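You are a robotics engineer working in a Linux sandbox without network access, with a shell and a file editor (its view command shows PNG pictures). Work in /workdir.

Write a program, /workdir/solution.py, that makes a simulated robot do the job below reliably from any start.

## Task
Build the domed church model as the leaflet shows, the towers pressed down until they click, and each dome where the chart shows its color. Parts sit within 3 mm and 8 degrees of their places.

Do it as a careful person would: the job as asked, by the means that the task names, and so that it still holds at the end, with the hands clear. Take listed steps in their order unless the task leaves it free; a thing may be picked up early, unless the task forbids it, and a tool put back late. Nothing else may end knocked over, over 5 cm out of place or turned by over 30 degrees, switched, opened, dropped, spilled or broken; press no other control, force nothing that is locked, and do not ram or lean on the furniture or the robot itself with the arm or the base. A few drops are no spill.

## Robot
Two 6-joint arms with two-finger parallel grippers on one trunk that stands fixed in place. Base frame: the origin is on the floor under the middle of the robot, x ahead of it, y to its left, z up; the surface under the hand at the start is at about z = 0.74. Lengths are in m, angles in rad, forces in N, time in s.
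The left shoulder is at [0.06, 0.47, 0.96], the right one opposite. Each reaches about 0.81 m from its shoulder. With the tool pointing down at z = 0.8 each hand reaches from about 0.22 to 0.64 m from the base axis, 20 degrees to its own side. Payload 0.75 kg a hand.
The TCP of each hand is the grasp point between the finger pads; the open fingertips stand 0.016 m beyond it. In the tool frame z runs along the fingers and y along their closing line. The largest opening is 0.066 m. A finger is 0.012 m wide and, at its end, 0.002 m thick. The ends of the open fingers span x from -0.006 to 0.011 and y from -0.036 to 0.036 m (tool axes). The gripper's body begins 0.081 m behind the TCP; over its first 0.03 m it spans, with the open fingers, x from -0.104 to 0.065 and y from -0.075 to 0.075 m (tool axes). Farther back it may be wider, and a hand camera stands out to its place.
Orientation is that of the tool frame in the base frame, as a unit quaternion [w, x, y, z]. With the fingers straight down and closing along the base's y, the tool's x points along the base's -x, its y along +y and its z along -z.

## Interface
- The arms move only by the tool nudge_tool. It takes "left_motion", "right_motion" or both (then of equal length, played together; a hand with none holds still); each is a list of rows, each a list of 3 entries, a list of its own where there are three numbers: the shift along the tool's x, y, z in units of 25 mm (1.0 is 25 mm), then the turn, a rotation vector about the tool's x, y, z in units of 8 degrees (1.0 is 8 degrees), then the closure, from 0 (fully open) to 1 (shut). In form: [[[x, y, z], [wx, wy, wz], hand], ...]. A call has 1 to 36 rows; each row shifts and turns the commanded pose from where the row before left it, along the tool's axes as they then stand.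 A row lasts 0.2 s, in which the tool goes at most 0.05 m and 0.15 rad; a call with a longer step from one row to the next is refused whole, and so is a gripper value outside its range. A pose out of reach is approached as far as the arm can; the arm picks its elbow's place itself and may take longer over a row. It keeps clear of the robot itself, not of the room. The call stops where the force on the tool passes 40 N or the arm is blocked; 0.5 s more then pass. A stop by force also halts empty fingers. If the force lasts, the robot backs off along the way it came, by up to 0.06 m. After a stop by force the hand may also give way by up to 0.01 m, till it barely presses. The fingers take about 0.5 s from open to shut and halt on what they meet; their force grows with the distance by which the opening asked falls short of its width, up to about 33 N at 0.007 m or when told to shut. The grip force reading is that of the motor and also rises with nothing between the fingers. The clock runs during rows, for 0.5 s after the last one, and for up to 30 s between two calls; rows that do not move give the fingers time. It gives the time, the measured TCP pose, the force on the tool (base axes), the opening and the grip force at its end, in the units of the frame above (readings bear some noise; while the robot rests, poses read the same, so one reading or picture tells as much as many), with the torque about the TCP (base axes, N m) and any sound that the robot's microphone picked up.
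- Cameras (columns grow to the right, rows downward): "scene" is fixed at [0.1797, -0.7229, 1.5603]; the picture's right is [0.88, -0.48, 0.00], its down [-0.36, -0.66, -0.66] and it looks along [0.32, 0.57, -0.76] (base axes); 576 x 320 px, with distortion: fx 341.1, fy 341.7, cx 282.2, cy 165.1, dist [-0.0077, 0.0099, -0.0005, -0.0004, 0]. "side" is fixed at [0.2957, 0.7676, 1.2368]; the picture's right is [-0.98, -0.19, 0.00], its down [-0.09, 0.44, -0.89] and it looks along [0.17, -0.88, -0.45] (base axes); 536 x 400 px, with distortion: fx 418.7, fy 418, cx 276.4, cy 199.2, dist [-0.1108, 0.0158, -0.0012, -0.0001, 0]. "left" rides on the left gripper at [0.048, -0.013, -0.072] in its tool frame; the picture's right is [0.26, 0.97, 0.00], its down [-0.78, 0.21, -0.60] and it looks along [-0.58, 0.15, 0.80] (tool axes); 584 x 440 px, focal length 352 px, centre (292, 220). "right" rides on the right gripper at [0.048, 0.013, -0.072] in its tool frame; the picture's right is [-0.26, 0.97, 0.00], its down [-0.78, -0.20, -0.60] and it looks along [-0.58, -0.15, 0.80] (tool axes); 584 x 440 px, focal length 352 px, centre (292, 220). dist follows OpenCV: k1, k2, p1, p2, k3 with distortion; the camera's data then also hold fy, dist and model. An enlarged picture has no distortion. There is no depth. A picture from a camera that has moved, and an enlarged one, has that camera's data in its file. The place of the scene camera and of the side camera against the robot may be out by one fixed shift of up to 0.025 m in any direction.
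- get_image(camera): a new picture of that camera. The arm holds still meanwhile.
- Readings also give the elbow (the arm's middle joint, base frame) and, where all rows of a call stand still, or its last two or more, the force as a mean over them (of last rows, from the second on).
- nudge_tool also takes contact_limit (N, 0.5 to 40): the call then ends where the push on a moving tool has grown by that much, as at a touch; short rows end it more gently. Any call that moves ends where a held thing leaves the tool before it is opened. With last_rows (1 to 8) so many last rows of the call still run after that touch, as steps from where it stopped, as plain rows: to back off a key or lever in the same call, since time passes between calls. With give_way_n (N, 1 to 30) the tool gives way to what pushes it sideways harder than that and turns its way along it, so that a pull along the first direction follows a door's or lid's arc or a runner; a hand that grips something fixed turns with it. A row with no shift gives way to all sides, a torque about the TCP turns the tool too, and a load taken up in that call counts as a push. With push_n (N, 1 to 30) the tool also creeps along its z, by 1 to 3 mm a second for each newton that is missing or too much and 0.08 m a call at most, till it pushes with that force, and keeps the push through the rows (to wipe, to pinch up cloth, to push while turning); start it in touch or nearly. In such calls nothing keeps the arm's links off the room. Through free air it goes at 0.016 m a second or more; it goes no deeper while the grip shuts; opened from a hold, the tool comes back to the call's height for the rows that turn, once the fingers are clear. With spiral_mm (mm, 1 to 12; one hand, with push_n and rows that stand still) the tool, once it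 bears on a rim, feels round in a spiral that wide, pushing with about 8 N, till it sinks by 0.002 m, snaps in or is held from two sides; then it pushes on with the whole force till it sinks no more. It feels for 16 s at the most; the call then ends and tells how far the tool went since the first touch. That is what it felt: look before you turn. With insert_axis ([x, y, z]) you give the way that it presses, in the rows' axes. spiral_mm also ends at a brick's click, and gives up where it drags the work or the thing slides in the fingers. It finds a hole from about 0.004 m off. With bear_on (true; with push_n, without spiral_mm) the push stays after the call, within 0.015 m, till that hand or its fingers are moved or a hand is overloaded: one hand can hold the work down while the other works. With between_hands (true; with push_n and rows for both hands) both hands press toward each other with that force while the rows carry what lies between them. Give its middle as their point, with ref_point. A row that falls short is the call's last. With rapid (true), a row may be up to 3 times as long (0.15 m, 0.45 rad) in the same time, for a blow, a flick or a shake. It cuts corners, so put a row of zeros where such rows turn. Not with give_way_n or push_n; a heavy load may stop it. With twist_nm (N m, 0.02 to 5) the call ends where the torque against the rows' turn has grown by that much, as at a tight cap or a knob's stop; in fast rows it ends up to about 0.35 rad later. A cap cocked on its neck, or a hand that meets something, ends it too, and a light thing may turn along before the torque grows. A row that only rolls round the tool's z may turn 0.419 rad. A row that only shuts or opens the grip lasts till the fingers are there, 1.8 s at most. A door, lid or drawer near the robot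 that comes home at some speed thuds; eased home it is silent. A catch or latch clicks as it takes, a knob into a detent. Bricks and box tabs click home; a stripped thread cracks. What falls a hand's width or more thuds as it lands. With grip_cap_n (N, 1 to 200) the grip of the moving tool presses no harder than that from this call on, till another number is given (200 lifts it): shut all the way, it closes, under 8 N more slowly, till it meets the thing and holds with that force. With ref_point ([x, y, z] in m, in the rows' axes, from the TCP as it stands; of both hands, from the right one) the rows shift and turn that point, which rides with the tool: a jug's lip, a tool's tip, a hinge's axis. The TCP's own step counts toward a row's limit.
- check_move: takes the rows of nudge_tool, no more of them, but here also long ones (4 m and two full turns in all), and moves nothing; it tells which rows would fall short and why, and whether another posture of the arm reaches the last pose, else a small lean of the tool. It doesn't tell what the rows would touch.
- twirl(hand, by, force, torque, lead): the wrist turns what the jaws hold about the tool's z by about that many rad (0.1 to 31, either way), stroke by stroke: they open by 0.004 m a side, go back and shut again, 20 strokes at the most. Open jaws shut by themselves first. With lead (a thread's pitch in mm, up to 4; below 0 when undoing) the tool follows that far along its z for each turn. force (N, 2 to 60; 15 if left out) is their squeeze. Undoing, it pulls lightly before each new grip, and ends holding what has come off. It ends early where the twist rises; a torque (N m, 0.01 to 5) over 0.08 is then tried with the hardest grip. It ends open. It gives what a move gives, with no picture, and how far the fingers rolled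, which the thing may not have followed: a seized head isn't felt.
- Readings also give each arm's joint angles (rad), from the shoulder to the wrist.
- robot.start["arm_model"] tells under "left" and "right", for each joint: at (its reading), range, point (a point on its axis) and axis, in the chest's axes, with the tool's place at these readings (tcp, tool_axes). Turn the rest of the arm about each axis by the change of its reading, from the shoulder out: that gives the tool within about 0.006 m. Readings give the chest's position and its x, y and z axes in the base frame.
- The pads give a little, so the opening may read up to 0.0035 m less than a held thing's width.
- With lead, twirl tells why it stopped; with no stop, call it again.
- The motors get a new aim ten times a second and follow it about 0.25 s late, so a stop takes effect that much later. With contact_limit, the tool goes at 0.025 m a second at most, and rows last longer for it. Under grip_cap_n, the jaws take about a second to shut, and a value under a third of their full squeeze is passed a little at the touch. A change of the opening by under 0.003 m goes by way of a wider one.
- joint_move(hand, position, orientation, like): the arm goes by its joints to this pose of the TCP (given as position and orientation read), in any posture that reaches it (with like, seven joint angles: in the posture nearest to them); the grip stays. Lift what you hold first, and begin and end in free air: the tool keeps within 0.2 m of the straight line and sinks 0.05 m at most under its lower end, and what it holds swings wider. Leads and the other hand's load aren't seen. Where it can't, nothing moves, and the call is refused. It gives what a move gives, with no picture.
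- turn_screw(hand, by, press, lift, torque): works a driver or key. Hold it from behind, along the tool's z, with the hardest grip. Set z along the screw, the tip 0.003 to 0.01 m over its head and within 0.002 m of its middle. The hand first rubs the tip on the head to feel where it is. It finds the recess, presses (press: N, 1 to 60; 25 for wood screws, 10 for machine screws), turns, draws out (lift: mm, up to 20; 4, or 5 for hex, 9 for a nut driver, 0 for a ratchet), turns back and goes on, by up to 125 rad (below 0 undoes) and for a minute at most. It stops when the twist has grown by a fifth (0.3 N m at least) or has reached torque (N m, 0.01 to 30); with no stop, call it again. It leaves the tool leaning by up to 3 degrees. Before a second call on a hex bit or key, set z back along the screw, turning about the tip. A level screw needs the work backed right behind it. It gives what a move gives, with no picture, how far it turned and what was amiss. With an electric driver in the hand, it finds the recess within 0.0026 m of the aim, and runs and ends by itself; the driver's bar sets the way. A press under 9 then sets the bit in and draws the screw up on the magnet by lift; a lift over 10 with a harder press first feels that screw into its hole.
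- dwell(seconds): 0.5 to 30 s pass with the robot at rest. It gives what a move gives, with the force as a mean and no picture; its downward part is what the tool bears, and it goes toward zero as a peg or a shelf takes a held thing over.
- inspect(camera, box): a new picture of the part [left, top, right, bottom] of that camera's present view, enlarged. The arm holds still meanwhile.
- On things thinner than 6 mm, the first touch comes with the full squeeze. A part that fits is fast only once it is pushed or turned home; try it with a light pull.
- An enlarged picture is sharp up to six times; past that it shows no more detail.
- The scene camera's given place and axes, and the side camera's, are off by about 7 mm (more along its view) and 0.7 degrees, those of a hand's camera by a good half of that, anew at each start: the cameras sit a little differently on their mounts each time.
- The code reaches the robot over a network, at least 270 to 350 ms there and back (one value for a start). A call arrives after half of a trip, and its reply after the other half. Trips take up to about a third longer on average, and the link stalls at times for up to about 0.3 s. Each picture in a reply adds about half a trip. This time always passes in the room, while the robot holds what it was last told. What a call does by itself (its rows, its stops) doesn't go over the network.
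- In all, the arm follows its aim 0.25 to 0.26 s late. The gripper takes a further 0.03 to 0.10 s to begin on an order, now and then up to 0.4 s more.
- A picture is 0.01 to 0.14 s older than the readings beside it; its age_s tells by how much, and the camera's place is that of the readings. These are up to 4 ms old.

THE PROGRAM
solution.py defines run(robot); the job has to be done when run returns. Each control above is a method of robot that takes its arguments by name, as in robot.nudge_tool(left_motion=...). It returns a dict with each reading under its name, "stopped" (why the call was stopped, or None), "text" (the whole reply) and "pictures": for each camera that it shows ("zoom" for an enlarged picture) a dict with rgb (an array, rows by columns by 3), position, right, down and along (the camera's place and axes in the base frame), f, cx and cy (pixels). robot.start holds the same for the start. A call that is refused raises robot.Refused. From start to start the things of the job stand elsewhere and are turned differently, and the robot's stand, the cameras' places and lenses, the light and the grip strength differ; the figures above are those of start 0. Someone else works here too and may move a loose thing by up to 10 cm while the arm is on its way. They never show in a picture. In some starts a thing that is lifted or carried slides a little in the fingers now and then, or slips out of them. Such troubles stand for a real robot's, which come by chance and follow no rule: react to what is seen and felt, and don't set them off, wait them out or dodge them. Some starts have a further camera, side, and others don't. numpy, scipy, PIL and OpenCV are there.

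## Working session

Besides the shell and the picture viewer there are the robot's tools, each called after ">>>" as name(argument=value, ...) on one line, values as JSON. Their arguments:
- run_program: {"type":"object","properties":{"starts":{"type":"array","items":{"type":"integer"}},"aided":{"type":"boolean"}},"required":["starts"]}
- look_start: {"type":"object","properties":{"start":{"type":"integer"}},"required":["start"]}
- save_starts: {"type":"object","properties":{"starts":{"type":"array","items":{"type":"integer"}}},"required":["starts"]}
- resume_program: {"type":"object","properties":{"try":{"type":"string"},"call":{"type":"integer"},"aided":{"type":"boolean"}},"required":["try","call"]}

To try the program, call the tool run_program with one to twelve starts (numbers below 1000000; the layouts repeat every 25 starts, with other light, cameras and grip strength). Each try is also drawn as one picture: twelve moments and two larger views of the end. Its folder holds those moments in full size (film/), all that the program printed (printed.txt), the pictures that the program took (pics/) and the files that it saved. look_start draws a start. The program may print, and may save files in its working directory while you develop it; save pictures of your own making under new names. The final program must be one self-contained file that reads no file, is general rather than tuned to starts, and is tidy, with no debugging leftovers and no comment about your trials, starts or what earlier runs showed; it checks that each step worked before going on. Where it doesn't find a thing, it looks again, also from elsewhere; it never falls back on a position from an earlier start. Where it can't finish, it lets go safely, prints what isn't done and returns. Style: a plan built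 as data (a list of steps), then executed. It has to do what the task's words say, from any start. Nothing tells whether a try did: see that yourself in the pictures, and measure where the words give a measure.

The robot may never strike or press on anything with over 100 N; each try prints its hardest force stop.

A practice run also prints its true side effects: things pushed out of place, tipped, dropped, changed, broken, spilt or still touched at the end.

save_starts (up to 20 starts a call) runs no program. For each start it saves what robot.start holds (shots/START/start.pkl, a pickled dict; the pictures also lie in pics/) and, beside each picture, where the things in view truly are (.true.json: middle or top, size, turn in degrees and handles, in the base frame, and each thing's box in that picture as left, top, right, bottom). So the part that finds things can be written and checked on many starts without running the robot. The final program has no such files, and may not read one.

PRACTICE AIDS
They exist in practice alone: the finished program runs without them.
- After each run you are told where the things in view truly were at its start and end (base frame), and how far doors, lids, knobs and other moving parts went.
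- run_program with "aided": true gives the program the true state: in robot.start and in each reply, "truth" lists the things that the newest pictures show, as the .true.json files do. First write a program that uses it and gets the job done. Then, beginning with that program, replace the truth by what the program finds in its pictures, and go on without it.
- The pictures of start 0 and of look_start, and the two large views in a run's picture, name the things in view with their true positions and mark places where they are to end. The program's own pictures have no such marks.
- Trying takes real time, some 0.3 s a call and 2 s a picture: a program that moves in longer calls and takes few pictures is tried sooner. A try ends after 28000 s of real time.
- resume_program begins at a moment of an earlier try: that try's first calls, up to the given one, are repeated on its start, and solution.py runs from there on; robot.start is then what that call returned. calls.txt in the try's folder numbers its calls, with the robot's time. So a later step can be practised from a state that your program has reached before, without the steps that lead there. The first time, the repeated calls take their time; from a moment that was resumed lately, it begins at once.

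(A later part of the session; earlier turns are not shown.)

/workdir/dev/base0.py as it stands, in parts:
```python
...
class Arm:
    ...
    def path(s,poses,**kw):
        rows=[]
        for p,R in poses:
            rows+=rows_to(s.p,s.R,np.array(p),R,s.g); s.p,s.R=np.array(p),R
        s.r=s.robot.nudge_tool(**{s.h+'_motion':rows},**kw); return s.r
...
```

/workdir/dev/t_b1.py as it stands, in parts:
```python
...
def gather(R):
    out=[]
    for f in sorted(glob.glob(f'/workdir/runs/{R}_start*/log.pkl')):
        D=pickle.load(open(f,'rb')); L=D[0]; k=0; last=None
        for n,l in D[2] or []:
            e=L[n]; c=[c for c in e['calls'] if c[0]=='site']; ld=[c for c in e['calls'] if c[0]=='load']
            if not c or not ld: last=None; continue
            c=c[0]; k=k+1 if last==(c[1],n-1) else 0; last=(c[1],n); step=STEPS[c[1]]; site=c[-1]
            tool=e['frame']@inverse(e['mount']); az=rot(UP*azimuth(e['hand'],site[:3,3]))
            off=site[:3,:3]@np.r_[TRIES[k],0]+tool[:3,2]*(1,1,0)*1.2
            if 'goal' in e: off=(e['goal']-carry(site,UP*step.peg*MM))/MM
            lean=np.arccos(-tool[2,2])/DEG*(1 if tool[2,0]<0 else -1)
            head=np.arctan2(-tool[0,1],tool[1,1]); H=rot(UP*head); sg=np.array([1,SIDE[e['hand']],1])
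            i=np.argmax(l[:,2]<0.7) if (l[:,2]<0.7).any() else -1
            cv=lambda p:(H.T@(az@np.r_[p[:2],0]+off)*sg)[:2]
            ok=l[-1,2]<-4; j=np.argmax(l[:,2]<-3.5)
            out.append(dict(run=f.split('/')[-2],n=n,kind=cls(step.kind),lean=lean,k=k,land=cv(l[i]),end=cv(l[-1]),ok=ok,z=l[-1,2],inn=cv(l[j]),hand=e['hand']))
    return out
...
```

>>> run_program(starts=[100,101,102,103,104,105,106,107,108,109], aided=false)

```text
start 100: the program ran to its end; ended at 2588 s after 1281 calls; force stops 0; side effects: none; picture: runs/044_start100/film.png
truly, at the start (base frame, m): church model base middle [0.461, -0.094, 0.763], turned -90.0 degrees; small dome middle [0.286, -0.046, 0.766], turned 122.0 degrees; small dome middle [0.639, 0.203, 0.766], turned 116.0 degrees; small dome middle [0.554, -0.365, 0.766], turned 155.0 degrees; small dome middle [0.295, -0.129, 0.766], turned 76.0 degrees; large dome middle [0.438, 0.321, 0.77], turned 10.0 degrees; large dome middle [0.645, -0.097, 0.77], turned 43.0 degrees; large dome middle [0.292, 0.085, 0.77], turned 83.0 degrees; large dome middle [0.429, -0.267, 0.77], turned 4.0 degrees; tent spire middle [0.331, -0.312, 0.773], turned -91.0 degrees; top dome middle [0.639, -0.266, 0.763], turned -56.0 degrees; model tree middle [0.37, 0.168, 0.762], turned 149.0 degrees; short tower middle [0.454, 0.15, 0.767], turned 17.0 degrees; short tower middle [0.27, -0.225, 0.767], turned 158.0 degrees; short tower middle [0.31, 0.008, 0.767], turned -88.0 degrees; short tower middle [0.509, -0.27, 0.767], turned 141.0 degrees
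truly, at the end (base frame, m): church model base middle [0.461, -0.094, 0.763], turned -90.0 degrees; small dome middle [0.539, -0.041, 0.846], turned 84.0 degrees; small dome middle [0.54, -0.182, 0.846], turned 61.0 degrees; small dome middle [0.399, -0.043, 0.846], turned -167.0 degrees; small dome middle [0.4, -0.182, 0.846], turned 52.0 degrees; large dome middle [0.539, -0.111, 0.872], turned -28.0 degrees; large dome middle [0.469, -0.042, 0.872], turned 62.0 degrees; large dome middle [0.47, -0.182, 0.872], turned 51.0 degrees; large dome middle [0.399, -0.112, 0.872], turned 97.0 degrees; tent spire middle [0.469, -0.112, 0.892], turned -91.0 degrees; top dome middle [0.469, -0.112, 0.939], turned -35.0 degrees; model tree middle [0.368, 0.009, 0.776], turned 143.0 degrees; short tower middle [0.399, -0.042, 0.802], turned 1.0 degrees; short tower middle [0.4, -0.182, 0.802], turned 136.0 degrees; short tower middle [0.54, -0.181, 0.802], turned -90.0 degrees; short tower middle [0.539, -0.041, 0.802], turned 136.0 degrees
built; 20; pics; 158; real 2300s cpu 118s mem 317; The model is built.

start 101: the program ran to its end; ended at 2802 s after 1344 calls; force stops 0; side effects: none; picture: runs/044_start101/film.png
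truly, at the start (base frame, m): church model base middle [0.515, -0.129, 0.763], turned -91.0 degrees; small dome middle [0.339, -0.395, 0.766], turned 101.0 degrees; small dome middle [0.511, 0.185, 0.766], turned -140.0 degrees; small dome middle [0.487, -0.318, 0.766], turned 173.0 degrees; small dome middle [0.36, 0.218, 0.766], turned 87.0 degrees; large dome middle [0.623, 0.166, 0.77], turned -137.0 degrees; large dome middle [0.545, -0.414, 0.77], turned 92.0 degrees; large dome middle [0.345, -0.016, 0.77], turned -3.0 degrees; large dome middle [0.594, -0.337, 0.77], turned 126.0 degrees; tent spire middle [0.675, -0.276, 0.773], turned 15.0 degrees; top dome middle [0.44, -0.455, 0.763], turned -141.0 degrees; model tree middle [0.345, 0.13, 0.762], turned -117.0 degrees; short tower middle [0.607, 0.098, 0.767], turned -53.0 degrees; short tower middle [0.535, -0.471, 0.767], turned 30.0 degrees; short tower middle [0.394, 0.053, 0.767], turned 99.0 degrees; short tower middle [0.339, -0.119, 0.767], turned -78.0 degrees
truly, at the end (base frame, m): church model base middle [0.515, -0.129, 0.763], turned -91.0 degrees; small dome middle [0.595, -0.077, 0.846], turned 93.0 degrees; small dome middle [0.593, -0.217, 0.846], turned 146.0 degrees; small dome middle [0.454, -0.075, 0.846], turned -143.0 degrees; small dome middle [0.453, -0.215, 0.846], turned 30.0 degrees; large dome middle [0.594, -0.147, 0.872], turned 134.0 degrees; large dome middle [0.525, -0.076, 0.872], turned 119.0 degrees; large dome middle [0.523, -0.216, 0.872], turned -32.0 degrees; large dome middle [0.454, -0.145, 0.872], turned 144.0 degrees; tent spire middle [0.524, -0.147, 0.892], turned -2.0 degrees; top dome middle [0.524, -0.147, 0.939], turned -108.0 degrees; model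 tree middle [0.425, -0.023, 0.776], turned -113.0 degrees; short tower middle [0.593, -0.217, 0.802], turned -136.0 degrees; short tower middle [0.453, -0.216, 0.802], turned -1.0 degrees; short tower middle [0.595, -0.077, 0.802], turned 89.0 degrees; short tower middle [0.455, -0.076, 0.802], turned -46.0 degrees
built; 20; pics; 175; real 2591s cpu 139s mem 318;  306 TROUBLE the short tower is not where it was #24 scores [0.0, 0.0, 0.0]; The model is built.

start 102: the program ran to its end; ended at 2686 s after 1257 calls; force stops 0; side effects: none; picture: runs/044_start102/film.png
truly, at the start (base frame, m): church model base middle [0.545, -0.072, 0.763], turned 93.0 degrees; small dome middle [0.672, -0.329, 0.766], turned 149.0 degrees; small dome middle [0.645, 0.16, 0.766], turned 55.0 degrees; small dome middle [0.423, -0.427, 0.766], turned -148.0 degrees; small dome middle [0.326, -0.008, 0.766], turned 76.0 degrees; large dome middle [0.503, 0.18, 0.77], turned -50.0 degrees; large dome middle [0.483, -0.271, 0.77], turned -39.0 degrees; large dome middle [0.346, 0.095, 0.77], turned 13.0 degrees; large dome middle [0.35, -0.253, 0.77], turned -71.0 degrees; tent spire middle [0.376, -0.331, 0.773], turned 17.0 degrees; top dome middle [0.289, -0.286, 0.763], turned 93.0 degrees; model tree middle [0.713, 0.22, 0.762], turned -16.0 degrees; short tower middle [0.565, 0.13, 0.767], turned -94.0 degrees; short tower middle [0.565, -0.277, 0.767], turned -180.0 degrees; short tower middle [0.454, 0.241, 0.767], turned 3.0 degrees; short tower middle [0.425, -0.28, 0.767], turned 88.0 degrees
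truly, at the end (base frame, m): church model base middle [0.545, -0.072, 0.763], turned 93.0 degrees; small dome middle [0.469, -0.129, 0.846], turned 174.0 degrees; small dome middle [0.462, 0.011, 0.846], turned 32.0 degrees; small dome middle [0.609, -0.121, 0.846], turned -96.0 degrees; small dome middle [0.602, 0.018, 0.846], turned 71.0 degrees; large dome middle [0.465, -0.059, 0.872], turned -113.0 degrees; large dome middle [0.539, -0.125, 0.872], turned -30.0 degrees; large dome middle [0.532, 0.015, 0.872], turned 42.0 degrees; large dome middle [0.605, -0.051, 0.872], turned -46.0 degrees; tent spire middle [0.535, -0.055, 0.892], turned 47.0 degrees; top dome middle [0.535, -0.055, 0.939], turned 59.0 degrees; model tree middle [0.642, -0.172, 0.776], turned -28.0 degrees; short tower middle [0.462, 0.011, 0.802], turned -132.0 degrees; short tower middle [0.609, -0.121, 0.802], turned -177.0 degrees; short tower middle [0.602, 0.019, 0.802], turned 2.0 degrees; short tower middle [0.469, -0.128, 0.802], turned 93.0 degrees
built; 20; pics; 152; real 2325s cpu 100s mem 319; The model is built.

start 103: the program ran to its end; ended at 2358 s after 1234 calls; force stops 0; side effects: none; picture: runs/044_start103/film.png
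truly, at the start (base frame, m): church model base middle [0.514, -0.242, 0.763], turned 84.0 degrees; small dome middle [0.354, -0.477, 0.766], turned -119.0 degrees; small dome middle [0.632, -0.045, 0.766], turned 156.0 degrees; small dome middle [0.372, -0.617, 0.766], turned -14.0 degrees; small dome middle [0.483, 0.048, 0.766], turned -179.0 degrees; large dome middle [0.315, -0.139, 0.77], turned -94.0 degrees; large dome middle [0.71, -0.489, 0.77], turned -74.0 degrees; large dome middle [0.312, -0.038, 0.77], turned -92.0 degrees; large dome middle [0.687, -0.315, 0.77], turned -24.0 degrees; tent spire middle [0.475, -0.558, 0.773], turned 159.0 degrees; top dome middle [0.693, -0.437, 0.763], turned 92.0 degrees; model tree middle [0.398, 0.138, 0.762], turned -98.0 degrees; short tower middle [0.557, 0.063, 0.767], turned -112.0 degrees; short tower middle [0.329, -0.301, 0.767], turned -64.0 degrees; short tower middle [0.543, 0.14, 0.767], turned 79.0 degrees; short tower middle [0.38, -0.562, 0.767], turned -25.0 degrees
truly, at the end (base frame, m): church model base middle [0.514, -0.242, 0.763], turned 84.0 degrees; small dome middle [0.431, -0.286, 0.846], turned -87.0 degrees; small dome middle [0.446, -0.147, 0.846], turned -174.0 degrees; small dome middle [0.57, -0.301, 0.846], turned 29.0 degrees; small dome middle [0.585, -0.162, 0.846], turned 154.0 degrees; large dome middle [0.438, -0.216, 0.872], turned -109.0 degrees; large dome middle [0.501, -0.294, 0.872], turned -71.0 degrees; large dome middle [0.515, -0.154, 0.872], turned -120.0 degrees; large dome middle [0.577, -0.232, 0.872], turned -22.0 degrees; tent spire middle [0.508, -0.224, 0.892], turned 174.0 degrees; top dome middle [0.508, -0.224, 0.939], turned 125.0 degrees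; model tree middle [0.595, -0.356, 0.776], turned 93.0 degrees; short tower middle [0.446, -0.147, 0.802], turned -96.0 degrees; short tower middle [0.57, -0.301, 0.802], turned -96.0 degrees; short tower middle [0.585, -0.162, 0.802], turned -7.0 degrees; short tower middle [0.431, -0.286, 0.802], turned 39.0 degrees
built; 20; pics; 150; real 2132s cpu 97s mem 318; The model is built.

start 104: the program ran to its end; ended at 2683 s after 1227 calls; force stops 0; side effects: none; picture: runs/044_start104/film.png
truly, at the start (base frame, m): church model base middle [0.517, 0.039, 0.763], turned -90.0 degrees; small dome middle [0.314, 0.072, 0.766], turned 40.0 degrees; small dome middle [0.56, 0.247, 0.766], turned 27.0 degrees; small dome middle [0.664, -0.231, 0.766], turned 11.0 degrees; small dome middle [0.329, 0.269, 0.766], turned -140.0 degrees; large dome middle [0.344, -0.012, 0.77], turned 116.0 degrees; large dome middle [0.363, -0.116, 0.77], turned -76.0 degrees; large dome middle [0.677, 0.223, 0.77], turned 89.0 degrees; large dome middle [0.516, -0.227, 0.77], turned -113.0 degrees; tent spire middle [0.595, -0.233, 0.773], turned 153.0 degrees; top dome middle [0.586, -0.177, 0.763], turned -118.0 degrees; model tree middle [0.335, 0.337, 0.762], turned 159.0 degrees; short tower middle [0.412, 0.238, 0.767], turned -71.0 degrees; short tower middle [0.359, -0.322, 0.767], turned -136.0 degrees; short tower middle [0.424, 0.315, 0.767], turned 24.0 degrees; short tower middle [0.488, -0.306, 0.767], turned 74.0 degrees
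truly, at the end (base frame, m): church model base middle [0.517, 0.04, 0.763], turned -90.0 degrees; small dome middle [0.595, 0.092, 0.846], turned 33.0 degrees; small dome middle [0.595, -0.048, 0.846], turned -46.0 degrees; small dome middle [0.455, 0.092, 0.846], turned 76.0 degrees; small dome middle [0.455, -0.048, 0.846], turned 179.0 degrees; large dome middle [0.595, 0.022, 0.872], turned 118.0 degrees; large dome middle [0.525, 0.092, 0.872], turned -55.0 degrees; large dome middle [0.525, -0.048, 0.872], turned 59.0 degrees; large dome middle [0.455, 0.022, 0.872], turned -89.0 degrees; tent spire middle [0.525, 0.022, 0.892], turned 135.0 degrees; top dome middle [0.525, 0.022, 0.939], turned -65.0 degrees; model tree middle [0.425, 0.144, 0.776], turned 122.0 degrees; short tower middle [0.595, 0.092, 0.802], turned -90.0 degrees; short tower middle [0.455, -0.048, 0.802], turned -135.0 degrees; short tower middle [0.455, 0.092, 0.802], turned 45.0 degrees; short tower middle [0.595, -0.048, 0.802], turned 45.0 degrees
built; 20; pics; 164; real 2410s cpu 136s mem 320; 2109 TROUBLE stopped in row 12 (right hand): the held thing left the tool; ; The model is built.

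start 105: the program ran to its end; ended at 2546 s after 1223 calls; force stops 0; side effects: none; picture: runs/044_start105/film.png
truly, at the start (base frame, m): church model base middle [0.53, 0.005, 0.763], turned -90.0 degrees; small dome middle [0.655, -0.361, 0.766], turned -74.0 degrees; small dome middle [0.314, 0.141, 0.766], turned 131.0 degrees; small dome middle [0.494, -0.333, 0.766], turned 87.0 degrees; small dome middle [0.619, 0.224, 0.766], turned -112.0 degrees; large dome middle [0.349, 0.074, 0.77], turned -154.0 degrees; large dome middle [0.403, -0.232, 0.77], turned -123.0 degrees; large dome middle [0.517, 0.194, 0.77], turned -114.0 degrees; large dome middle [0.335, -0.282, 0.77], turned 107.0 degrees; tent spire middle [0.629, -0.292, 0.773], turned -116.0 degrees; top dome middle [0.562, -0.42, 0.763], turned 49.0 degrees; model tree middle [0.441, 0.222, 0.762], turned -86.0 degrees; short tower middle [0.343, 0.345, 0.767], turned 15.0 degrees; short tower middle [0.355, -0.065, 0.767], turned 103.0 degrees; short tower middle [0.319, -0.006, 0.767], turned 100.0 degrees; short tower middle [0.321, -0.35, 0.767], turned -173.0 degrees
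truly, at the end (base frame, m): church model base middle [0.531, 0.006, 0.763], turned -90.0 degrees; small dome middle [0.609, 0.058, 0.846], turned -16.0 degrees; small dome middle [0.609, -0.082, 0.846], turned 120.0 degrees; small dome middle [0.469, 0.058, 0.846], turned 151.0 degrees; small dome middle [0.469, -0.082, 0.846], turned -180.0 degrees; large dome middle [0.609, -0.012, 0.872], turned -149.0 degrees; large dome middle [0.539, 0.058, 0.872], turned -62.0 degrees; large dome middle [0.539, -0.082, 0.872], turned 175.0 degrees; large dome middle [0.469, -0.012, 0.872], turned 102.0 degrees; tent spire middle [0.539, -0.012, 0.892], turned -90.0 degrees; top dome middle [0.539, -0.012, 0.939], turned 56.0 degrees; model tree middle [0.439, 0.11, 0.776], turned -104.0 degrees; short tower middle [0.469, 0.058, 0.802], turned -45.0 degrees; short tower middle [0.609, 0.058, 0.802], turned 135.0 degrees; short tower middle [0.609, -0.082, 0.802], turned 89.0 degrees; short tower middle [0.469, -0.082, 0.802], turned 179.0 degrees
built; 20; pics; 152; real 2273s cpu 107s mem 323; The model is built.

start 106: the program ran to its end; ended at 2501 s after 1262 calls; force stops 0; side effects: none; picture: runs/044_start106/film.png
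truly, at the start (base frame, m): church model base middle [0.467, -0.16, 0.763], turned -90.0 degrees; small dome middle [0.268, -0.41, 0.766], turned -149.0 degrees; small dome middle [0.412, 0.106, 0.766], turned -101.0 degrees; small dome middle [0.269, -0.282, 0.766], turned -110.0 degrees; small dome middle [0.276, 0.043, 0.766], turned -179.0 degrees; large dome middle [0.294, -0.118, 0.77], turned 47.0 degrees; large dome middle [0.457, -0.377, 0.77], turned -112.0 degrees; large dome middle [0.529, 0.041, 0.77], turned -93.0 degrees; large dome middle [0.639, -0.4, 0.77], turned -150.0 degrees; tent spire middle [0.467, -0.48, 0.773], turned 53.0 degrees; top dome middle [0.434, -0.321, 0.763], turned 82.0 degrees; model tree middle [0.631, 0.047, 0.762], turned -57.0 degrees; short tower middle [0.352, 0.076, 0.767], turned -99.0 degrees; short tower middle [0.345, -0.535, 0.767], turned -171.0 degrees; short tower middle [0.311, 0.193, 0.767], turned 146.0 degrees; short tower middle [0.345, -0.334, 0.767], turned -122.0 degrees
truly, at the end (base frame, m): church model base middle [0.467, -0.16, 0.763], turned -90.0 degrees; small dome middle [0.545, -0.108, 0.846], turned -172.0 degrees; small dome middle [0.545, -0.248, 0.846], turned -157.0 degrees; small dome middle [0.405, -0.108, 0.846], turned -104.0 degrees; small dome middle [0.405, -0.248, 0.846], turned 144.0 degrees; large dome middle [0.545, -0.177, 0.872], turned 32.0 degrees; large dome middle [0.475, -0.108, 0.872], turned -87.0 degrees; large dome middle [0.475, -0.248, 0.872], turned -151.0 degrees; large dome middle [0.405, -0.178, 0.872], turned -113.0 degrees; tent spire middle [0.475, -0.178, 0.892], turned 89.0 degrees; top dome middle [0.475, -0.178, 0.939], turned -137.0 degrees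; model tree middle [0.375, -0.056, 0.776], turned -97.0 degrees; short tower middle [0.545, -0.108, 0.802], turned -136.0 degrees; short tower middle [0.545, -0.248, 0.802], turned -135.0 degrees; short tower middle [0.405, -0.248, 0.802], turned 90.0 degrees; short tower middle [0.405, -0.108, 0.802], turned -90.0 degrees
built; 20; pics; 165; real 2333s cpu 135s mem 317; 1604 TROUBLE the green dome is not where it was #98 scores [0.39, 0.27, 0.0; The model is built.

start 107: the program ran to its end; ended at 2491 s after 1193 calls; force stops 0; side effects: none; picture: runs/044_start107/film.png
truly, at the start (base frame, m): church model base middle [0.537, -0.015, 0.763], turned -1.0 degrees; small dome middle [0.333, -0.1, 0.766], turned 127.0 degrees; small dome middle [0.322, 0.006, 0.766], turned -127.0 degrees; small dome middle [0.364, -0.339, 0.766], turned -152.0 degrees; small dome middle [0.388, 0.282, 0.766], turned -100.0 degrees; large dome middle [0.354, 0.211, 0.77], turned -41.0 degrees; large dome middle [0.408, -0.213, 0.77], turned 5.0 degrees; large dome middle [0.457, 0.278, 0.77], turned 72.0 degrees; large dome middle [0.575, -0.221, 0.77], turned 77.0 degrees; tent spire middle [0.431, -0.294, 0.773], turned -23.0 degrees; top dome middle [0.595, -0.325, 0.763], turned 68.0 degrees; model tree middle [0.473, 0.177, 0.762], turned -128.0 degrees; short tower middle [0.628, 0.146, 0.767], turned 42.0 degrees; short tower middle [0.521, -0.259, 0.767], turned -179.0 degrees; short tower middle [0.647, 0.316, 0.767], turned -76.0 degrees; short tower middle [0.526, -0.35, 0.767], turned 22.0 degrees
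truly, at the end (base frame, m): church model base middle [0.537, -0.015, 0.763], turned -1.0 degrees; small dome middle [0.486, 0.064, 0.846], turned 148.0 degrees; small dome middle [0.626, 0.061, 0.846], turned -135.0 degrees; small dome middle [0.483, -0.076, 0.846], turned -140.0 degrees; small dome middle [0.624, -0.078, 0.846], turned -160.0 degrees; large dome middle [0.556, 0.063, 0.872], turned -74.0 degrees; large dome middle [0.485, -0.006, 0.872], turned 27.0 degrees; large dome middle [0.625, -0.009, 0.872], turned 96.0 degrees; large dome middle [0.554, -0.077, 0.872], turned 83.0 degrees; tent spire middle [0.555, -0.007, 0.892], turned -47.0 degrees; top dome middle [0.555, -0.007, 0.939], turned 117.0 degrees; model tree middle [0.431, -0.105, 0.776], turned 156.0 degrees; short tower middle [0.626, 0.062, 0.802], turned 43.0 degrees; short tower middle [0.483, -0.076, 0.802], turned 178.0 degrees; short tower middle [0.486, 0.064, 0.802], turned -91.0 degrees; short tower middle [0.623, -0.078, 0.802], turned -2.0 degrees
built; 20; pics; 150; real 2289s cpu 92s mem 323; The model is built.

start 108: the program ran to its end; ended at 2275 s after 1119 calls; force stops 0; side effects: none; picture: runs/044_start108/film.png
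truly, at the start (base frame, m): church model base middle [0.474, -0.005, 0.763], turned -17.0 degrees; small dome middle [0.372, -0.195, 0.766], turned -104.0 degrees; small dome middle [0.57, 0.413, 0.766], turned 158.0 degrees; small dome middle [0.663, -0.252, 0.766], turned 93.0 degrees; small dome middle [0.319, 0.248, 0.766], turned -47.0 degrees; large dome middle [0.569, 0.187, 0.77], turned 158.0 degrees; large dome middle [0.417, -0.332, 0.77], turned -150.0 degrees; large dome middle [0.335, 0.365, 0.77], turned 112.0 degrees; large dome middle [0.482, -0.199, 0.77], turned 50.0 degrees; tent spire middle [0.492, -0.413, 0.773], turned 105.0 degrees; top dome middle [0.43, -0.271, 0.763], turned 105.0 degrees; model tree middle [0.422, 0.305, 0.762], turned -53.0 degrees; short tower middle [0.498, 0.246, 0.767], turned 56.0 degrees; short tower middle [0.572, -0.343, 0.767], turned -62.0 degrees; short tower middle [0.395, 0.433, 0.767], turned 82.0 degrees; short tower middle [0.494, -0.258, 0.767], turned 8.0 degrees
truly, at the end (base frame, m): church model base middle [0.474, -0.005, 0.763], turned -17.0 degrees; small dome middle [0.447, 0.085, 0.846], turned -22.0 degrees; small dome middle [0.581, 0.044, 0.846], turned 104.0 degrees; small dome middle [0.406, -0.048, 0.846], turned 124.0 degrees; small dome middle [0.54, -0.09, 0.846], turned -88.0 degrees; large dome middle [0.514, 0.064, 0.872], turned 141.0 degrees; large dome middle [0.426, 0.018, 0.872], turned -143.0 degrees; large dome middle [0.56, -0.023, 0.872], turned 35.0 degrees; large dome middle [0.472, -0.07, 0.872], turned 64.0 degrees; tent spire middle [0.493, -0.002, 0.892], turned 118.0 degrees; top dome middle [0.493, -0.003, 0.939], turned 94.0 degrees; model tree middle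 [0.347, -0.062, 0.776], turned -60.0 degrees; short tower middle [0.447, 0.085, 0.802], turned 27.0 degrees; short tower middle [0.406, -0.049, 0.802], turned -18.0 degrees; short tower middle [0.581, 0.044, 0.802], turned 73.0 degrees; short tower middle [0.539, -0.09, 0.802], turned -17.0 degrees
built; 20; pics; 145; real 2128s cpu 95s mem 323; The model is built.

start 109: the program ran to its end; ended at 3342 s after 1566 calls; force stops 0; side effects: none; picture: runs/044_start109/film.png
truly, at the start (base frame, m): church model base middle [0.573, -0.011, 0.763], turned 177.0 degrees; small dome middle [0.364, -0.324, 0.766], turned -40.0 degrees; small dome middle [0.539, 0.313, 0.766], turned 156.0 degrees; small dome middle [0.638, -0.179, 0.766], turned -170.0 degrees; small dome middle [0.358, 0.053, 0.766], turned 44.0 degrees; large dome middle [0.435, 0.465, 0.77], turned 87.0 degrees; large dome middle [0.358, -0.223, 0.77], turned 37.0 degrees; large dome middle [0.321, 0.147, 0.77], turned -170.0 degrees; large dome middle [0.565, -0.369, 0.77], turned -25.0 degrees; tent spire middle [0.451, -0.27, 0.773], turned -143.0 degrees; top dome middle [0.698, -0.238, 0.763], turned 20.0 degrees; model tree middle [0.4, 0.317, 0.762], turned 160.0 degrees; short tower middle [0.379, 0.377, 0.767], turned 55.0 degrees; short tower middle [0.301, -0.112, 0.767], turned 75.0 degrees; short tower middle [0.694, 0.186, 0.767], turned 39.0 degrees; short tower middle [0.495, -0.173, 0.767], turned -47.0 degrees
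truly, at the end (base frame, m): church model base middle [0.573, -0.011, 0.763], turned 177.0 degrees; small dome middle [0.621, -0.092, 0.846], turned -65.0 degrees; small dome middle [0.481, -0.084, 0.846], turned 86.0 degrees; small dome middle [0.628, 0.047, 0.846], turned -149.0 degrees; small dome middle [0.489, 0.056, 0.846], turned 55.0 degrees; large dome middle [0.551, -0.088, 0.872], turned 0.0 degrees; large dome middle [0.624, -0.022, 0.872], turned 127.0 degrees; large dome middle [0.485, -0.014, 0.872], turned 153.0 degrees; large dome middle [0.559, 0.051, 0.872], turned 44.0 degrees; tent spire middle [0.555, -0.018, 0.892], turned -138.0 degrees; top dome middle [0.554, -0.018, 0.939], turned 56.0 degrees; model tree middle [0.682, 0.074, 0.776], turned 166.0 degrees; short tower middle [0.489, 0.055, 0.802], turned 42.0 degrees; short tower middle [0.481, -0.084, 0.802], turned 87.0 degrees; short tower middle [0.629, 0.047, 0.802], turned 42.0 degrees; short tower middle [0.621, -0.092, 0.802], turned -49.0 degrees
built; 20; pics; 215; real 2877s cpu 163s mem 323;  193 TROUBLE the fingers do not get round the short tower #20 scores [0.44,;  986 TROUBLE stopped in row 14 (left hand): the held thing left the tool; t; 2102 TROUBLE stopped in row 20 (right hand): the held thing left the tool; ; The model is built.
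```

```bash
cd /workdir; ls runs/044_start109 runs/044_start109/film; python dev/stat.py 044; grep -h -E 'TROUBLE|STOCK|HEARD|RE-AIM|NOT SIT' runs/044_start10{1,4,6,9}/trace.txt | cut -c1-260
```

```text
runs/044_start109:
calls.txt
film
film.png
log.pkl
pics
printed.txt
solution.py
trace.txt

runs/044_start109/film:
00_0s.png
01_58s.png
02_170s.png
03_263s.png
04_524s.png
05_802s.png
06_1126s.png
07_1388s.png
08_1903s.png
09_2363s.png
10_3065s.png
11_3342s.png
short tries [(1, 36), (2, 4)] | picks [(0, 1), (1, 37), (2, 7), (3, 1), (4, 2)]
     mounted: s min 0.22 u max 0.48 xy max 0.6 z 0.2..1.7 (med 0.9) tilt med 1.1 max 2.0
tall tries [(0, 1), (1, 38), (2, 2)] | picks [(1, 40), (2, 6), (3, 1)]
     mounted: s min 0.32 u max 0.41 xy max 0.5 z -0.0..0.9 (med 0.2) tilt med 0.2 max 0.4
central tries [(1, 10)] | picks [(1, 13), (2, 2)]
     mounted: s min 0.26 u max 0.40 xy max 0.5 z -1.1..-0.7 (med -0.9) tilt med 0.2 max 0.5
small tries [(1, 40)] | picks [(1, 42), (2, 12)]
     mounted: s min 0.08 u max 0.57 xy max 3.9 z -3.4..3.3 (med 0.5) tilt med 1.4 max 5.3
large tries [(0, 1), (1, 39), (3, 1)] | picks [(0, 1), (1, 41), (2, 10), (3, 1)]
     mounted: s min 0.09 u max 0.45 xy max 3.2 z -1.0..3.0 (med 1.1) tilt med 1.5 max 3.2
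tent tries [(0, 1), (1, 10)] | picks [(1, 9), (2, 2)]
     mounted: s min 0.21 u max 0.42 xy max 0.3 z -0.5..0.3 (med -0.2) tilt med 0.5 max 0.8
gold tries [(1, 10)] | picks [(1, 8), (2, 2)]
     mounted: s min 0.21 u max 0.25 xy max 1.7 z -1.7..0.6 (med -0.2) tilt med 1.5 max 2.7
tree tries [(1, 9), (2, 1)] | picks [(1, 10), (2, 3)]
     mounted: s min 0.27 u max 0.18 xy max 1.6 z 0.3..3.1 (med 2.4) tilt med 0.9 max 2.9
  91 STOCK #15 base [ 513. -129.] -91 0 built 20 loose [] missing [] 5 clutter
 306 TROUBLE the short tower is not where it was #24 scores [0.0, 0.0, 0.0] u [0.3199999928474426] tool [301.  38. 843.] w42.4
 431 STOCK #40 base [ 513. -129.] -91 1 built 19 loose [] missing [] 5 clutter
2788 STOCK #174 base [ 513. -129.] -91 20 built 0 loose [] missing [] 7 clutter
 100 STOCK #15 base [517.  34.] -91 0 built 20 loose [] missing [] 3 clutter
2109     RE-AIM (-41.1 104.4 91.8|-3.9 -1.6 14.1)
2109 TROUBLE stopped in row 12 (right hand): the held thing left the tool; the commanded pose is now th #115 scores [0.35, 0.35, 0.36] u [0.1599999964237213] tool [ 471. -203.  850.] w0.0
2232 STOCK #131 base [517.  34.] -91 17 built 3 loose [] missing [] 4 clutter
2669 STOCK #163 base [517.  34.] -91 20 built 0 loose [] missing [] 4 clutter shor:0.51/5
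  85 STOCK #15 base [ 467. -163.] -90 0 built 20 loose [] missing [] 4 clutter
1604 TROUBLE the green dome is not where it was #98 scores [0.39, 0.27, 0.0] u [0.18000000715255737] tool [ 460. -382.  843.] w49.7
1722 STOCK #114 base [ 466. -162.] -90 14 built 6 loose [] missing [] 4 clutter
2488 STOCK #164 base [ 467. -162.] -90 20 built 0 loose [] missing [] 5 clutter
  89 STOCK #15 base [567. -12.] 176 0 built 20 loose [] missing [] 4 clutter
 193 TROUBLE the fingers do not get round the short tower #20 scores [0.44, 0.42, 0.43] u [0.2199999988079071] tool [682. 188. 805.] w20.7
 292 STOCK #36 base [566. -12.] 176 0 built 20 loose [] missing [] 4 clutter
 986     RE-AIM (-1.9 -7.0 -1.3|-0.1 -0.2 -1.1)
 986 TROUBLE stopped in row 14 (left hand): the held thing left the tool; the commanded pose is now the #71 scores [0.45, 0.43, 0.44] u [0.17000000178813934] tool [440. 145. 896.] w0.0
1090 STOCK #87 base [566. -12.] 176 5 built 15 loose [] missing [] 4 clutter
2102     RE-AIM (-36.3 -32.9 -0.1|-0.8 -0.5 0.2)
2102 TROUBLE stopped in row 20 (right hand): the held thing left the tool; the commanded pose is now th #136 scores [0.18, 0.37, 0.25] u [0.25999999046325684] tool [ 342. -238.  911.] w0.0
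2216 STOCK #152 base [567. -13.] 176 13 built 7 loose [('green dome', [320.0, -202.0, 759.0], 154)] missing [] 5 clutter
2306     RE-AIM (-5.7 -1.3 1.1|0.6 0.2 0.4)
2594     RE-AIM (2.4 -8.5 16.1|1.1 1.3 -0.8)
3106     RE-AIM (-13.2 7.6 -52.3|2.9 4.4 -0.4)
3108     RE-AIM (14.4 -5.6 52.8|-0.5 -1.4 0.2)
3265     RE-AIM (7.2 0.5 -13.8|1.3 2.1 -0.5)
3328 STOCK #214 base [566. -12.] 177 20 built 0 loose [] missing [] 4 clutter shor:0.64/5 gold:0.00/0
```

View /workdir/runs/044_start109/film.png

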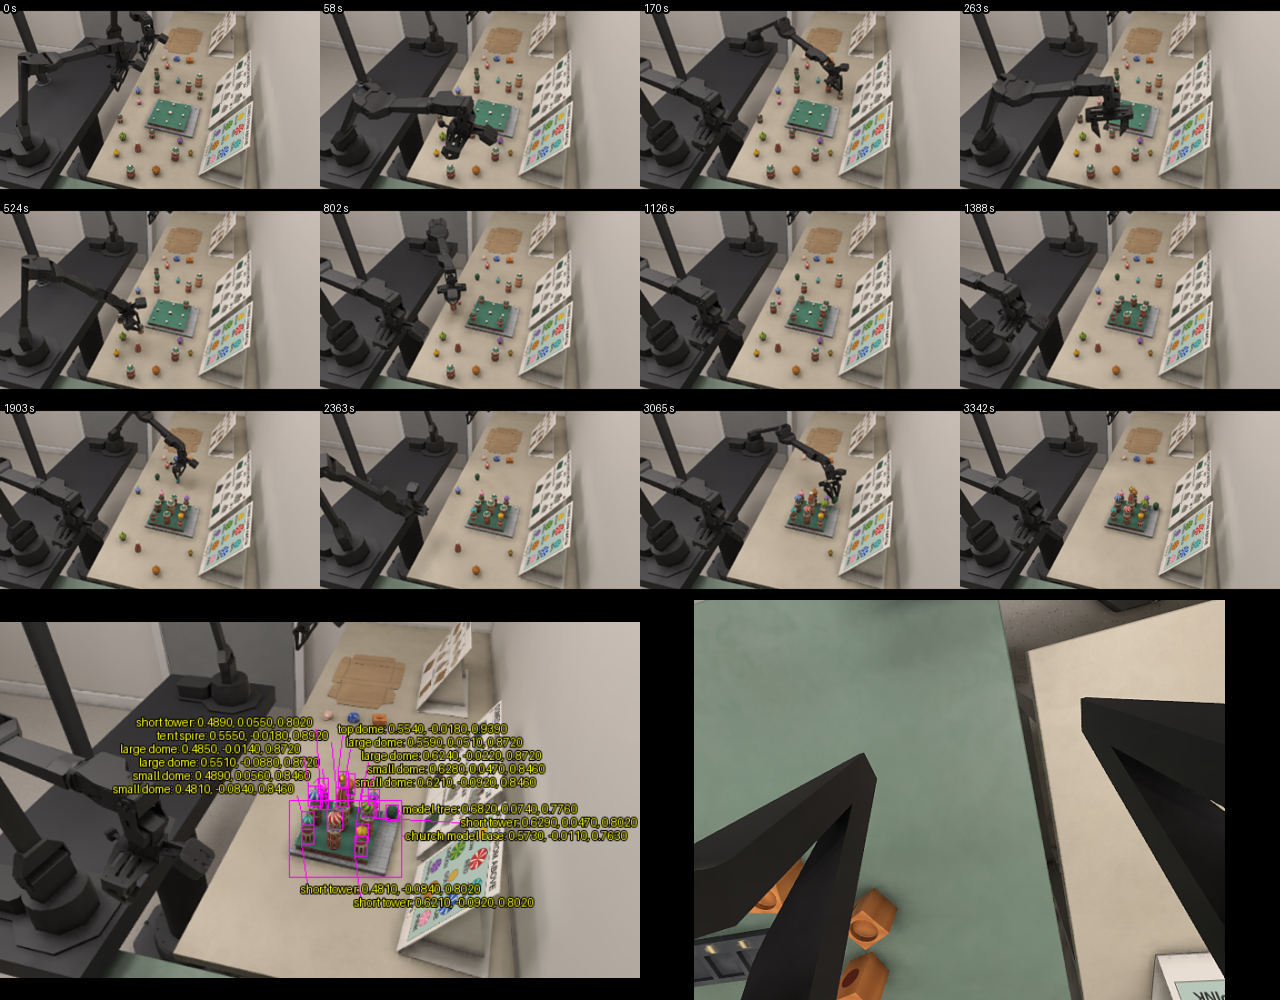

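```bash
cd /workdir; ls shots | head -40 | tr '\n' ' '; ls shots/0/pics; ls runs/044_start100/pics | head -5; ls runs/044_start100/pics | wc -l; du -sh runs | tail -1; df -h /workdir | tail -1; cat dev/see2.py | head -30; cat dev/lib2.py | head -40
```

```text
0 1 10 11 12 13 14 15 16 17 18 19 2 20 21 22 23 24 25 26 27 28 29 3 30 31 32 33 34 35 36 37 38 39 4 49 5 6 7 8 000_left.json
000_left.png
000_left.true.json
000_right.json
000_right.png
000_right.true.json
000_scene.json
000_scene.png
000_scene.true.json
000_side.json
000_side.png
000_side.true.json
000_left.json
000_left.png
000_right.json
000_right.png
000_scene.json
324
6.5G	runs
/dev/vda        252G  8.1G   74G  10% /
exec(open('/workdir/dev/lib2.py').read())
# usage: see2.py mode run:n ...
mode=sys.argv[1]; ims=[]; cache={}
for a in sys.argv[2:]:
    run,n=a.split(':'); run=run if 'start' in run else os.environ.get('R','033')+'_start'+run
    if run not in cache: cache={run:load_run(run)}
    e=cache[run][0][int(n)]; v=view_from(e); r=overlay(v,things_of(e),crop='c' in mode,margin=45)
    for k,im in zip('aob',r):
        if k in mode:
            im=np.ascontiguousarray(im[::-1,::-1]); cv2.putText(im,a,(5,20),0,0.7,(255,0,0),2); ims.append(im)
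tile(ims,min(len(ims),3 if len(ims)%3==0 else 4 if len(ims)>4 else 2),scale=1.0 if len(ims)<=6 else 0.75)
import sys,os,pickle,time,glob,json
sys.path.insert(0,'/workdir/dev')
for f in sorted(glob.glob('/workdir/src/*.py')):
    exec(compile(open(f).read(),f,'exec'))
np.set_printoptions(precision=3,suppress=True,linewidth=200)
def load_log(run):
    out=[]
    for e in pickle.load(open(f'/workdir/runs/{run}/log.pkl','rb')):
        if e[0]=='skip': continue
        tag,h,r,P,tw=e; P=dict(P); P['rgb']=cv2.imdecode(P['rgb'],-1); out.append((tag,h,r,P,tw))
    return out
def load_start(n): return pickle.load(open(f'/workdir/shots/{n}/start.pkl','rb'))
def tile(ims,cols,path='/workdir/pics/m.png',scale=1.0):
    ims=[cv2.resize(i,None,fx=scale,fy=scale,interpolation=cv2.INTER_AREA) if scale!=1 else i for i in ims]
    h=max(i.shape[0] for i in ims); w=max(i.shape[1] for i in ims)
    out=np.zeros((h*((len(ims)+cols-1)//cols),w*cols,3),np.uint8)
    for k,i in enumerate(ims): out[k//cols*h:k//cols*h+i.shape[0],k%cols*w:k%cols*w+i.shape[1]]=i
    cv2.imwrite(path,out[:,:,::-1])
def u8(a,gain=(182,165,140)): return np.clip(a*gain,0,255).astype(np.uint8)
def overlay(view,things,crop=True,size=(584,440),margin=10):
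    lens=view.lens
    if crop:
        lo,hi=lens.window(np.vstack([carry(things[0][1],s.corners*MM) for s in things[0][0]]),margin)
        c=(lo+hi)/2; k=min(size[0]/max((hi-lo)[0],1),size[1]/max((hi-lo)[1],1))
    else: c=lens.size/2; k=size[0]/lens.size[0]
    M=np.array([[k,0,size[0]/2-k*c[0]],[0,k,size[1]/2-k*c[1]]])
    im=cv2.warpAffine(view.colour,M,size,flags=cv2.INTER_CUBIC)
    L=Lens(lens.f*k,*(M@np.r_[lens.centre,1]),*size)
    d=draw(L,list(things)+view.foreground,view.frame[2,:3])
    a,b=u8(im),u8(d.colour)
    e=cv2.Canny(b,40,80)>0
    o=a.copy(); o[e]=(0,255,255)
    return a,o,b
class FakeRobot:
    def __init__(s,start): s.start=start
def replay(run):
    n=int(run.split('start')[1]); st=load_start(n); c=Calibration(st); rb=FakeRobot(st); A={h:Arm(rb,h,c) for h in HANDS}; V=[]
    for tag,h,r,P,tw in load_log(run):
        A[h].reply=r; v=A[h].view_of(P); v.tag=tag; V.append(v)
    return st,c,A,V
```

```bash
cd /workdir; cat > dev/endview.py <<'E'
import sys,glob,cv2,numpy as np,json
R=sys.argv[1]; ims=[]
for d in sorted(glob.glob(f'/workdir/runs/{R}_start*')):
    f=sorted(glob.glob(d+'/film/*.png'))[-1]; im=cv2.imread(f)
    h,w=im.shape[:2]
    # crop round the green deck
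    b,g,r=np.moveaxis(cv2.GaussianBlur(im,(0,0),1).astype(float),-1,0)
    m=((r<0.72*g)&(b<1.1*g)&(b>0.7*g)&(g>60)).astype('f4'); m[int(h*.9):]=0
    m=cv2.GaussianBlur(m,(0,0),w/30); y,x=np.unravel_index(m.argmax(),m.shape)
    s=w/576; x0,y0=int(x-65*s),int(y-85*s); W,H=int(225*s),int(190*s)
    c=cv2.copyMakeBorder(im,300,300,300,300,cv2.BORDER_CONSTANT)[y0+300:y0+300+H,x0+300:x0+300+W]
    c=cv2.resize(c,(600,507),interpolation=cv2.INTER_CUBIC); cv2.putText(c,d.split('start')[1],(5,25),0,0.9,(0,0,255),2); ims.append(c)
for k in range(0,len(ims),6):
    part=ims[k:k+6]; part+= [np.zeros_like(ims[0])]*(-len(part)%3)
    cv2.imwrite(f'/workdir/pics/end{k//6}.png',np.vstack([np.hstack(part[i:i+3]) for i in range(0,len(part),3)]))
print(im.shape)
E
python dev/endview.py 044
```

```text
(400, 640, 3)
```

View /workdir/pics/end0.png

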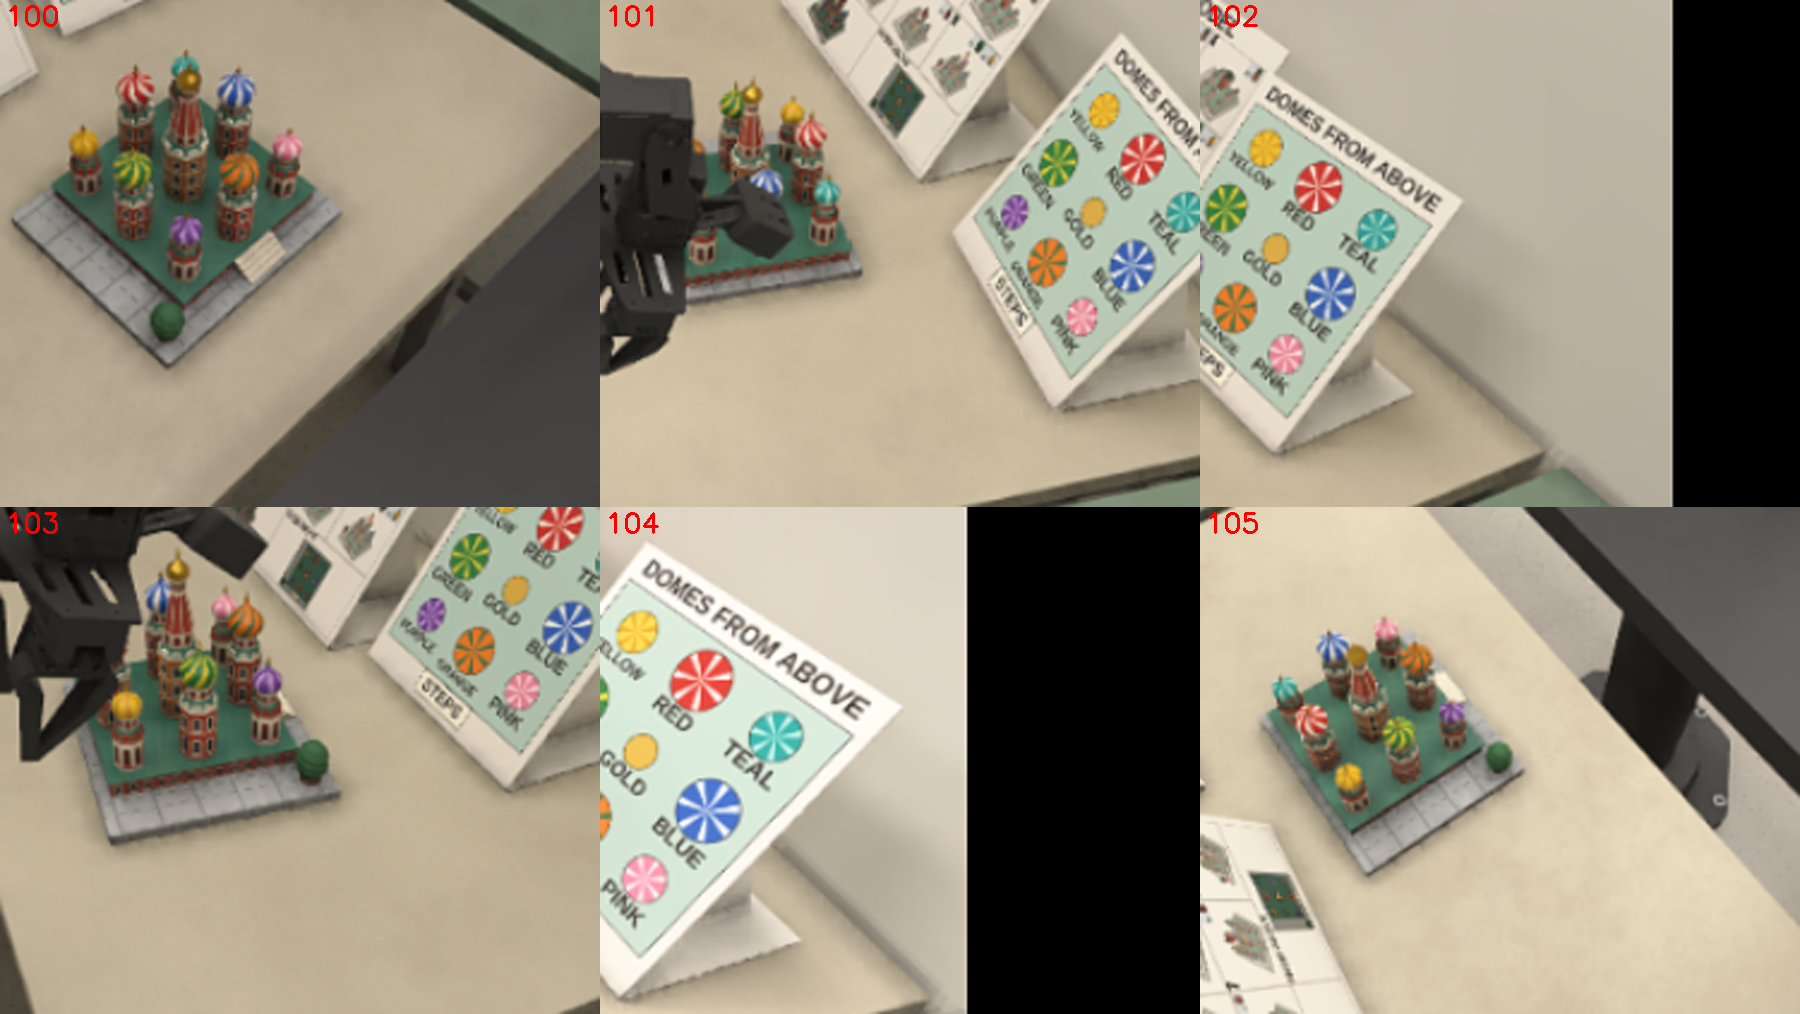

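```bash
cd /workdir; cat > /tmp/charts.py <<'E'
import cv2,numpy as np,json,os
ims=[]
for n in range(25):
    best=None
    for cam in ('scene','side','left','right'):
        f=f'/workdir/shots/{n}/pics/000_{cam}.png'
        if not os.path.exists(f): continue
        im=cv2.imread(f); b,g,r=np.moveaxis(cv2.GaussianBlur(im,(0,0),1).astype(float)+1,-1,0)
        m=((g>1.04*r)&(g<1.3*r)&(g>1.04*b)&(g<1.3*b)&(g>165)).astype('f4')
        hsv=cv2.cvtColor(im,cv2.COLOR_BGR2HSV); sat=(hsv[...,1]>120).astype('f4')
        q=cv2.GaussianBlur(m,(0,0),22)*cv2.GaussianBlur(sat,(0,0),22)
        if best is None or q.max()>best[0]: best=(q.max(),im,np.unravel_index(q.argmax(),q.shape))
    _,im,(y,x)=best
    c=cv2.copyMakeBorder(im,100,100,100,100,cv2.BORDER_CONSTANT)[y+25:y+175,x+25:x+175]
    c=cv2.resize(c,(300,300),interpolation=cv2.INTER_CUBIC); cv2.putText(c,str(n),(5,25),0,0.9,(0,0,255),2); ims.append(c)
cv2.imwrite('/workdir/pics/m.png',np.vstack([np.hstack(ims[i:i+5]) for i in range(0,25,5)]))
E
python /tmp/charts.py
```

```text
(no output)
```

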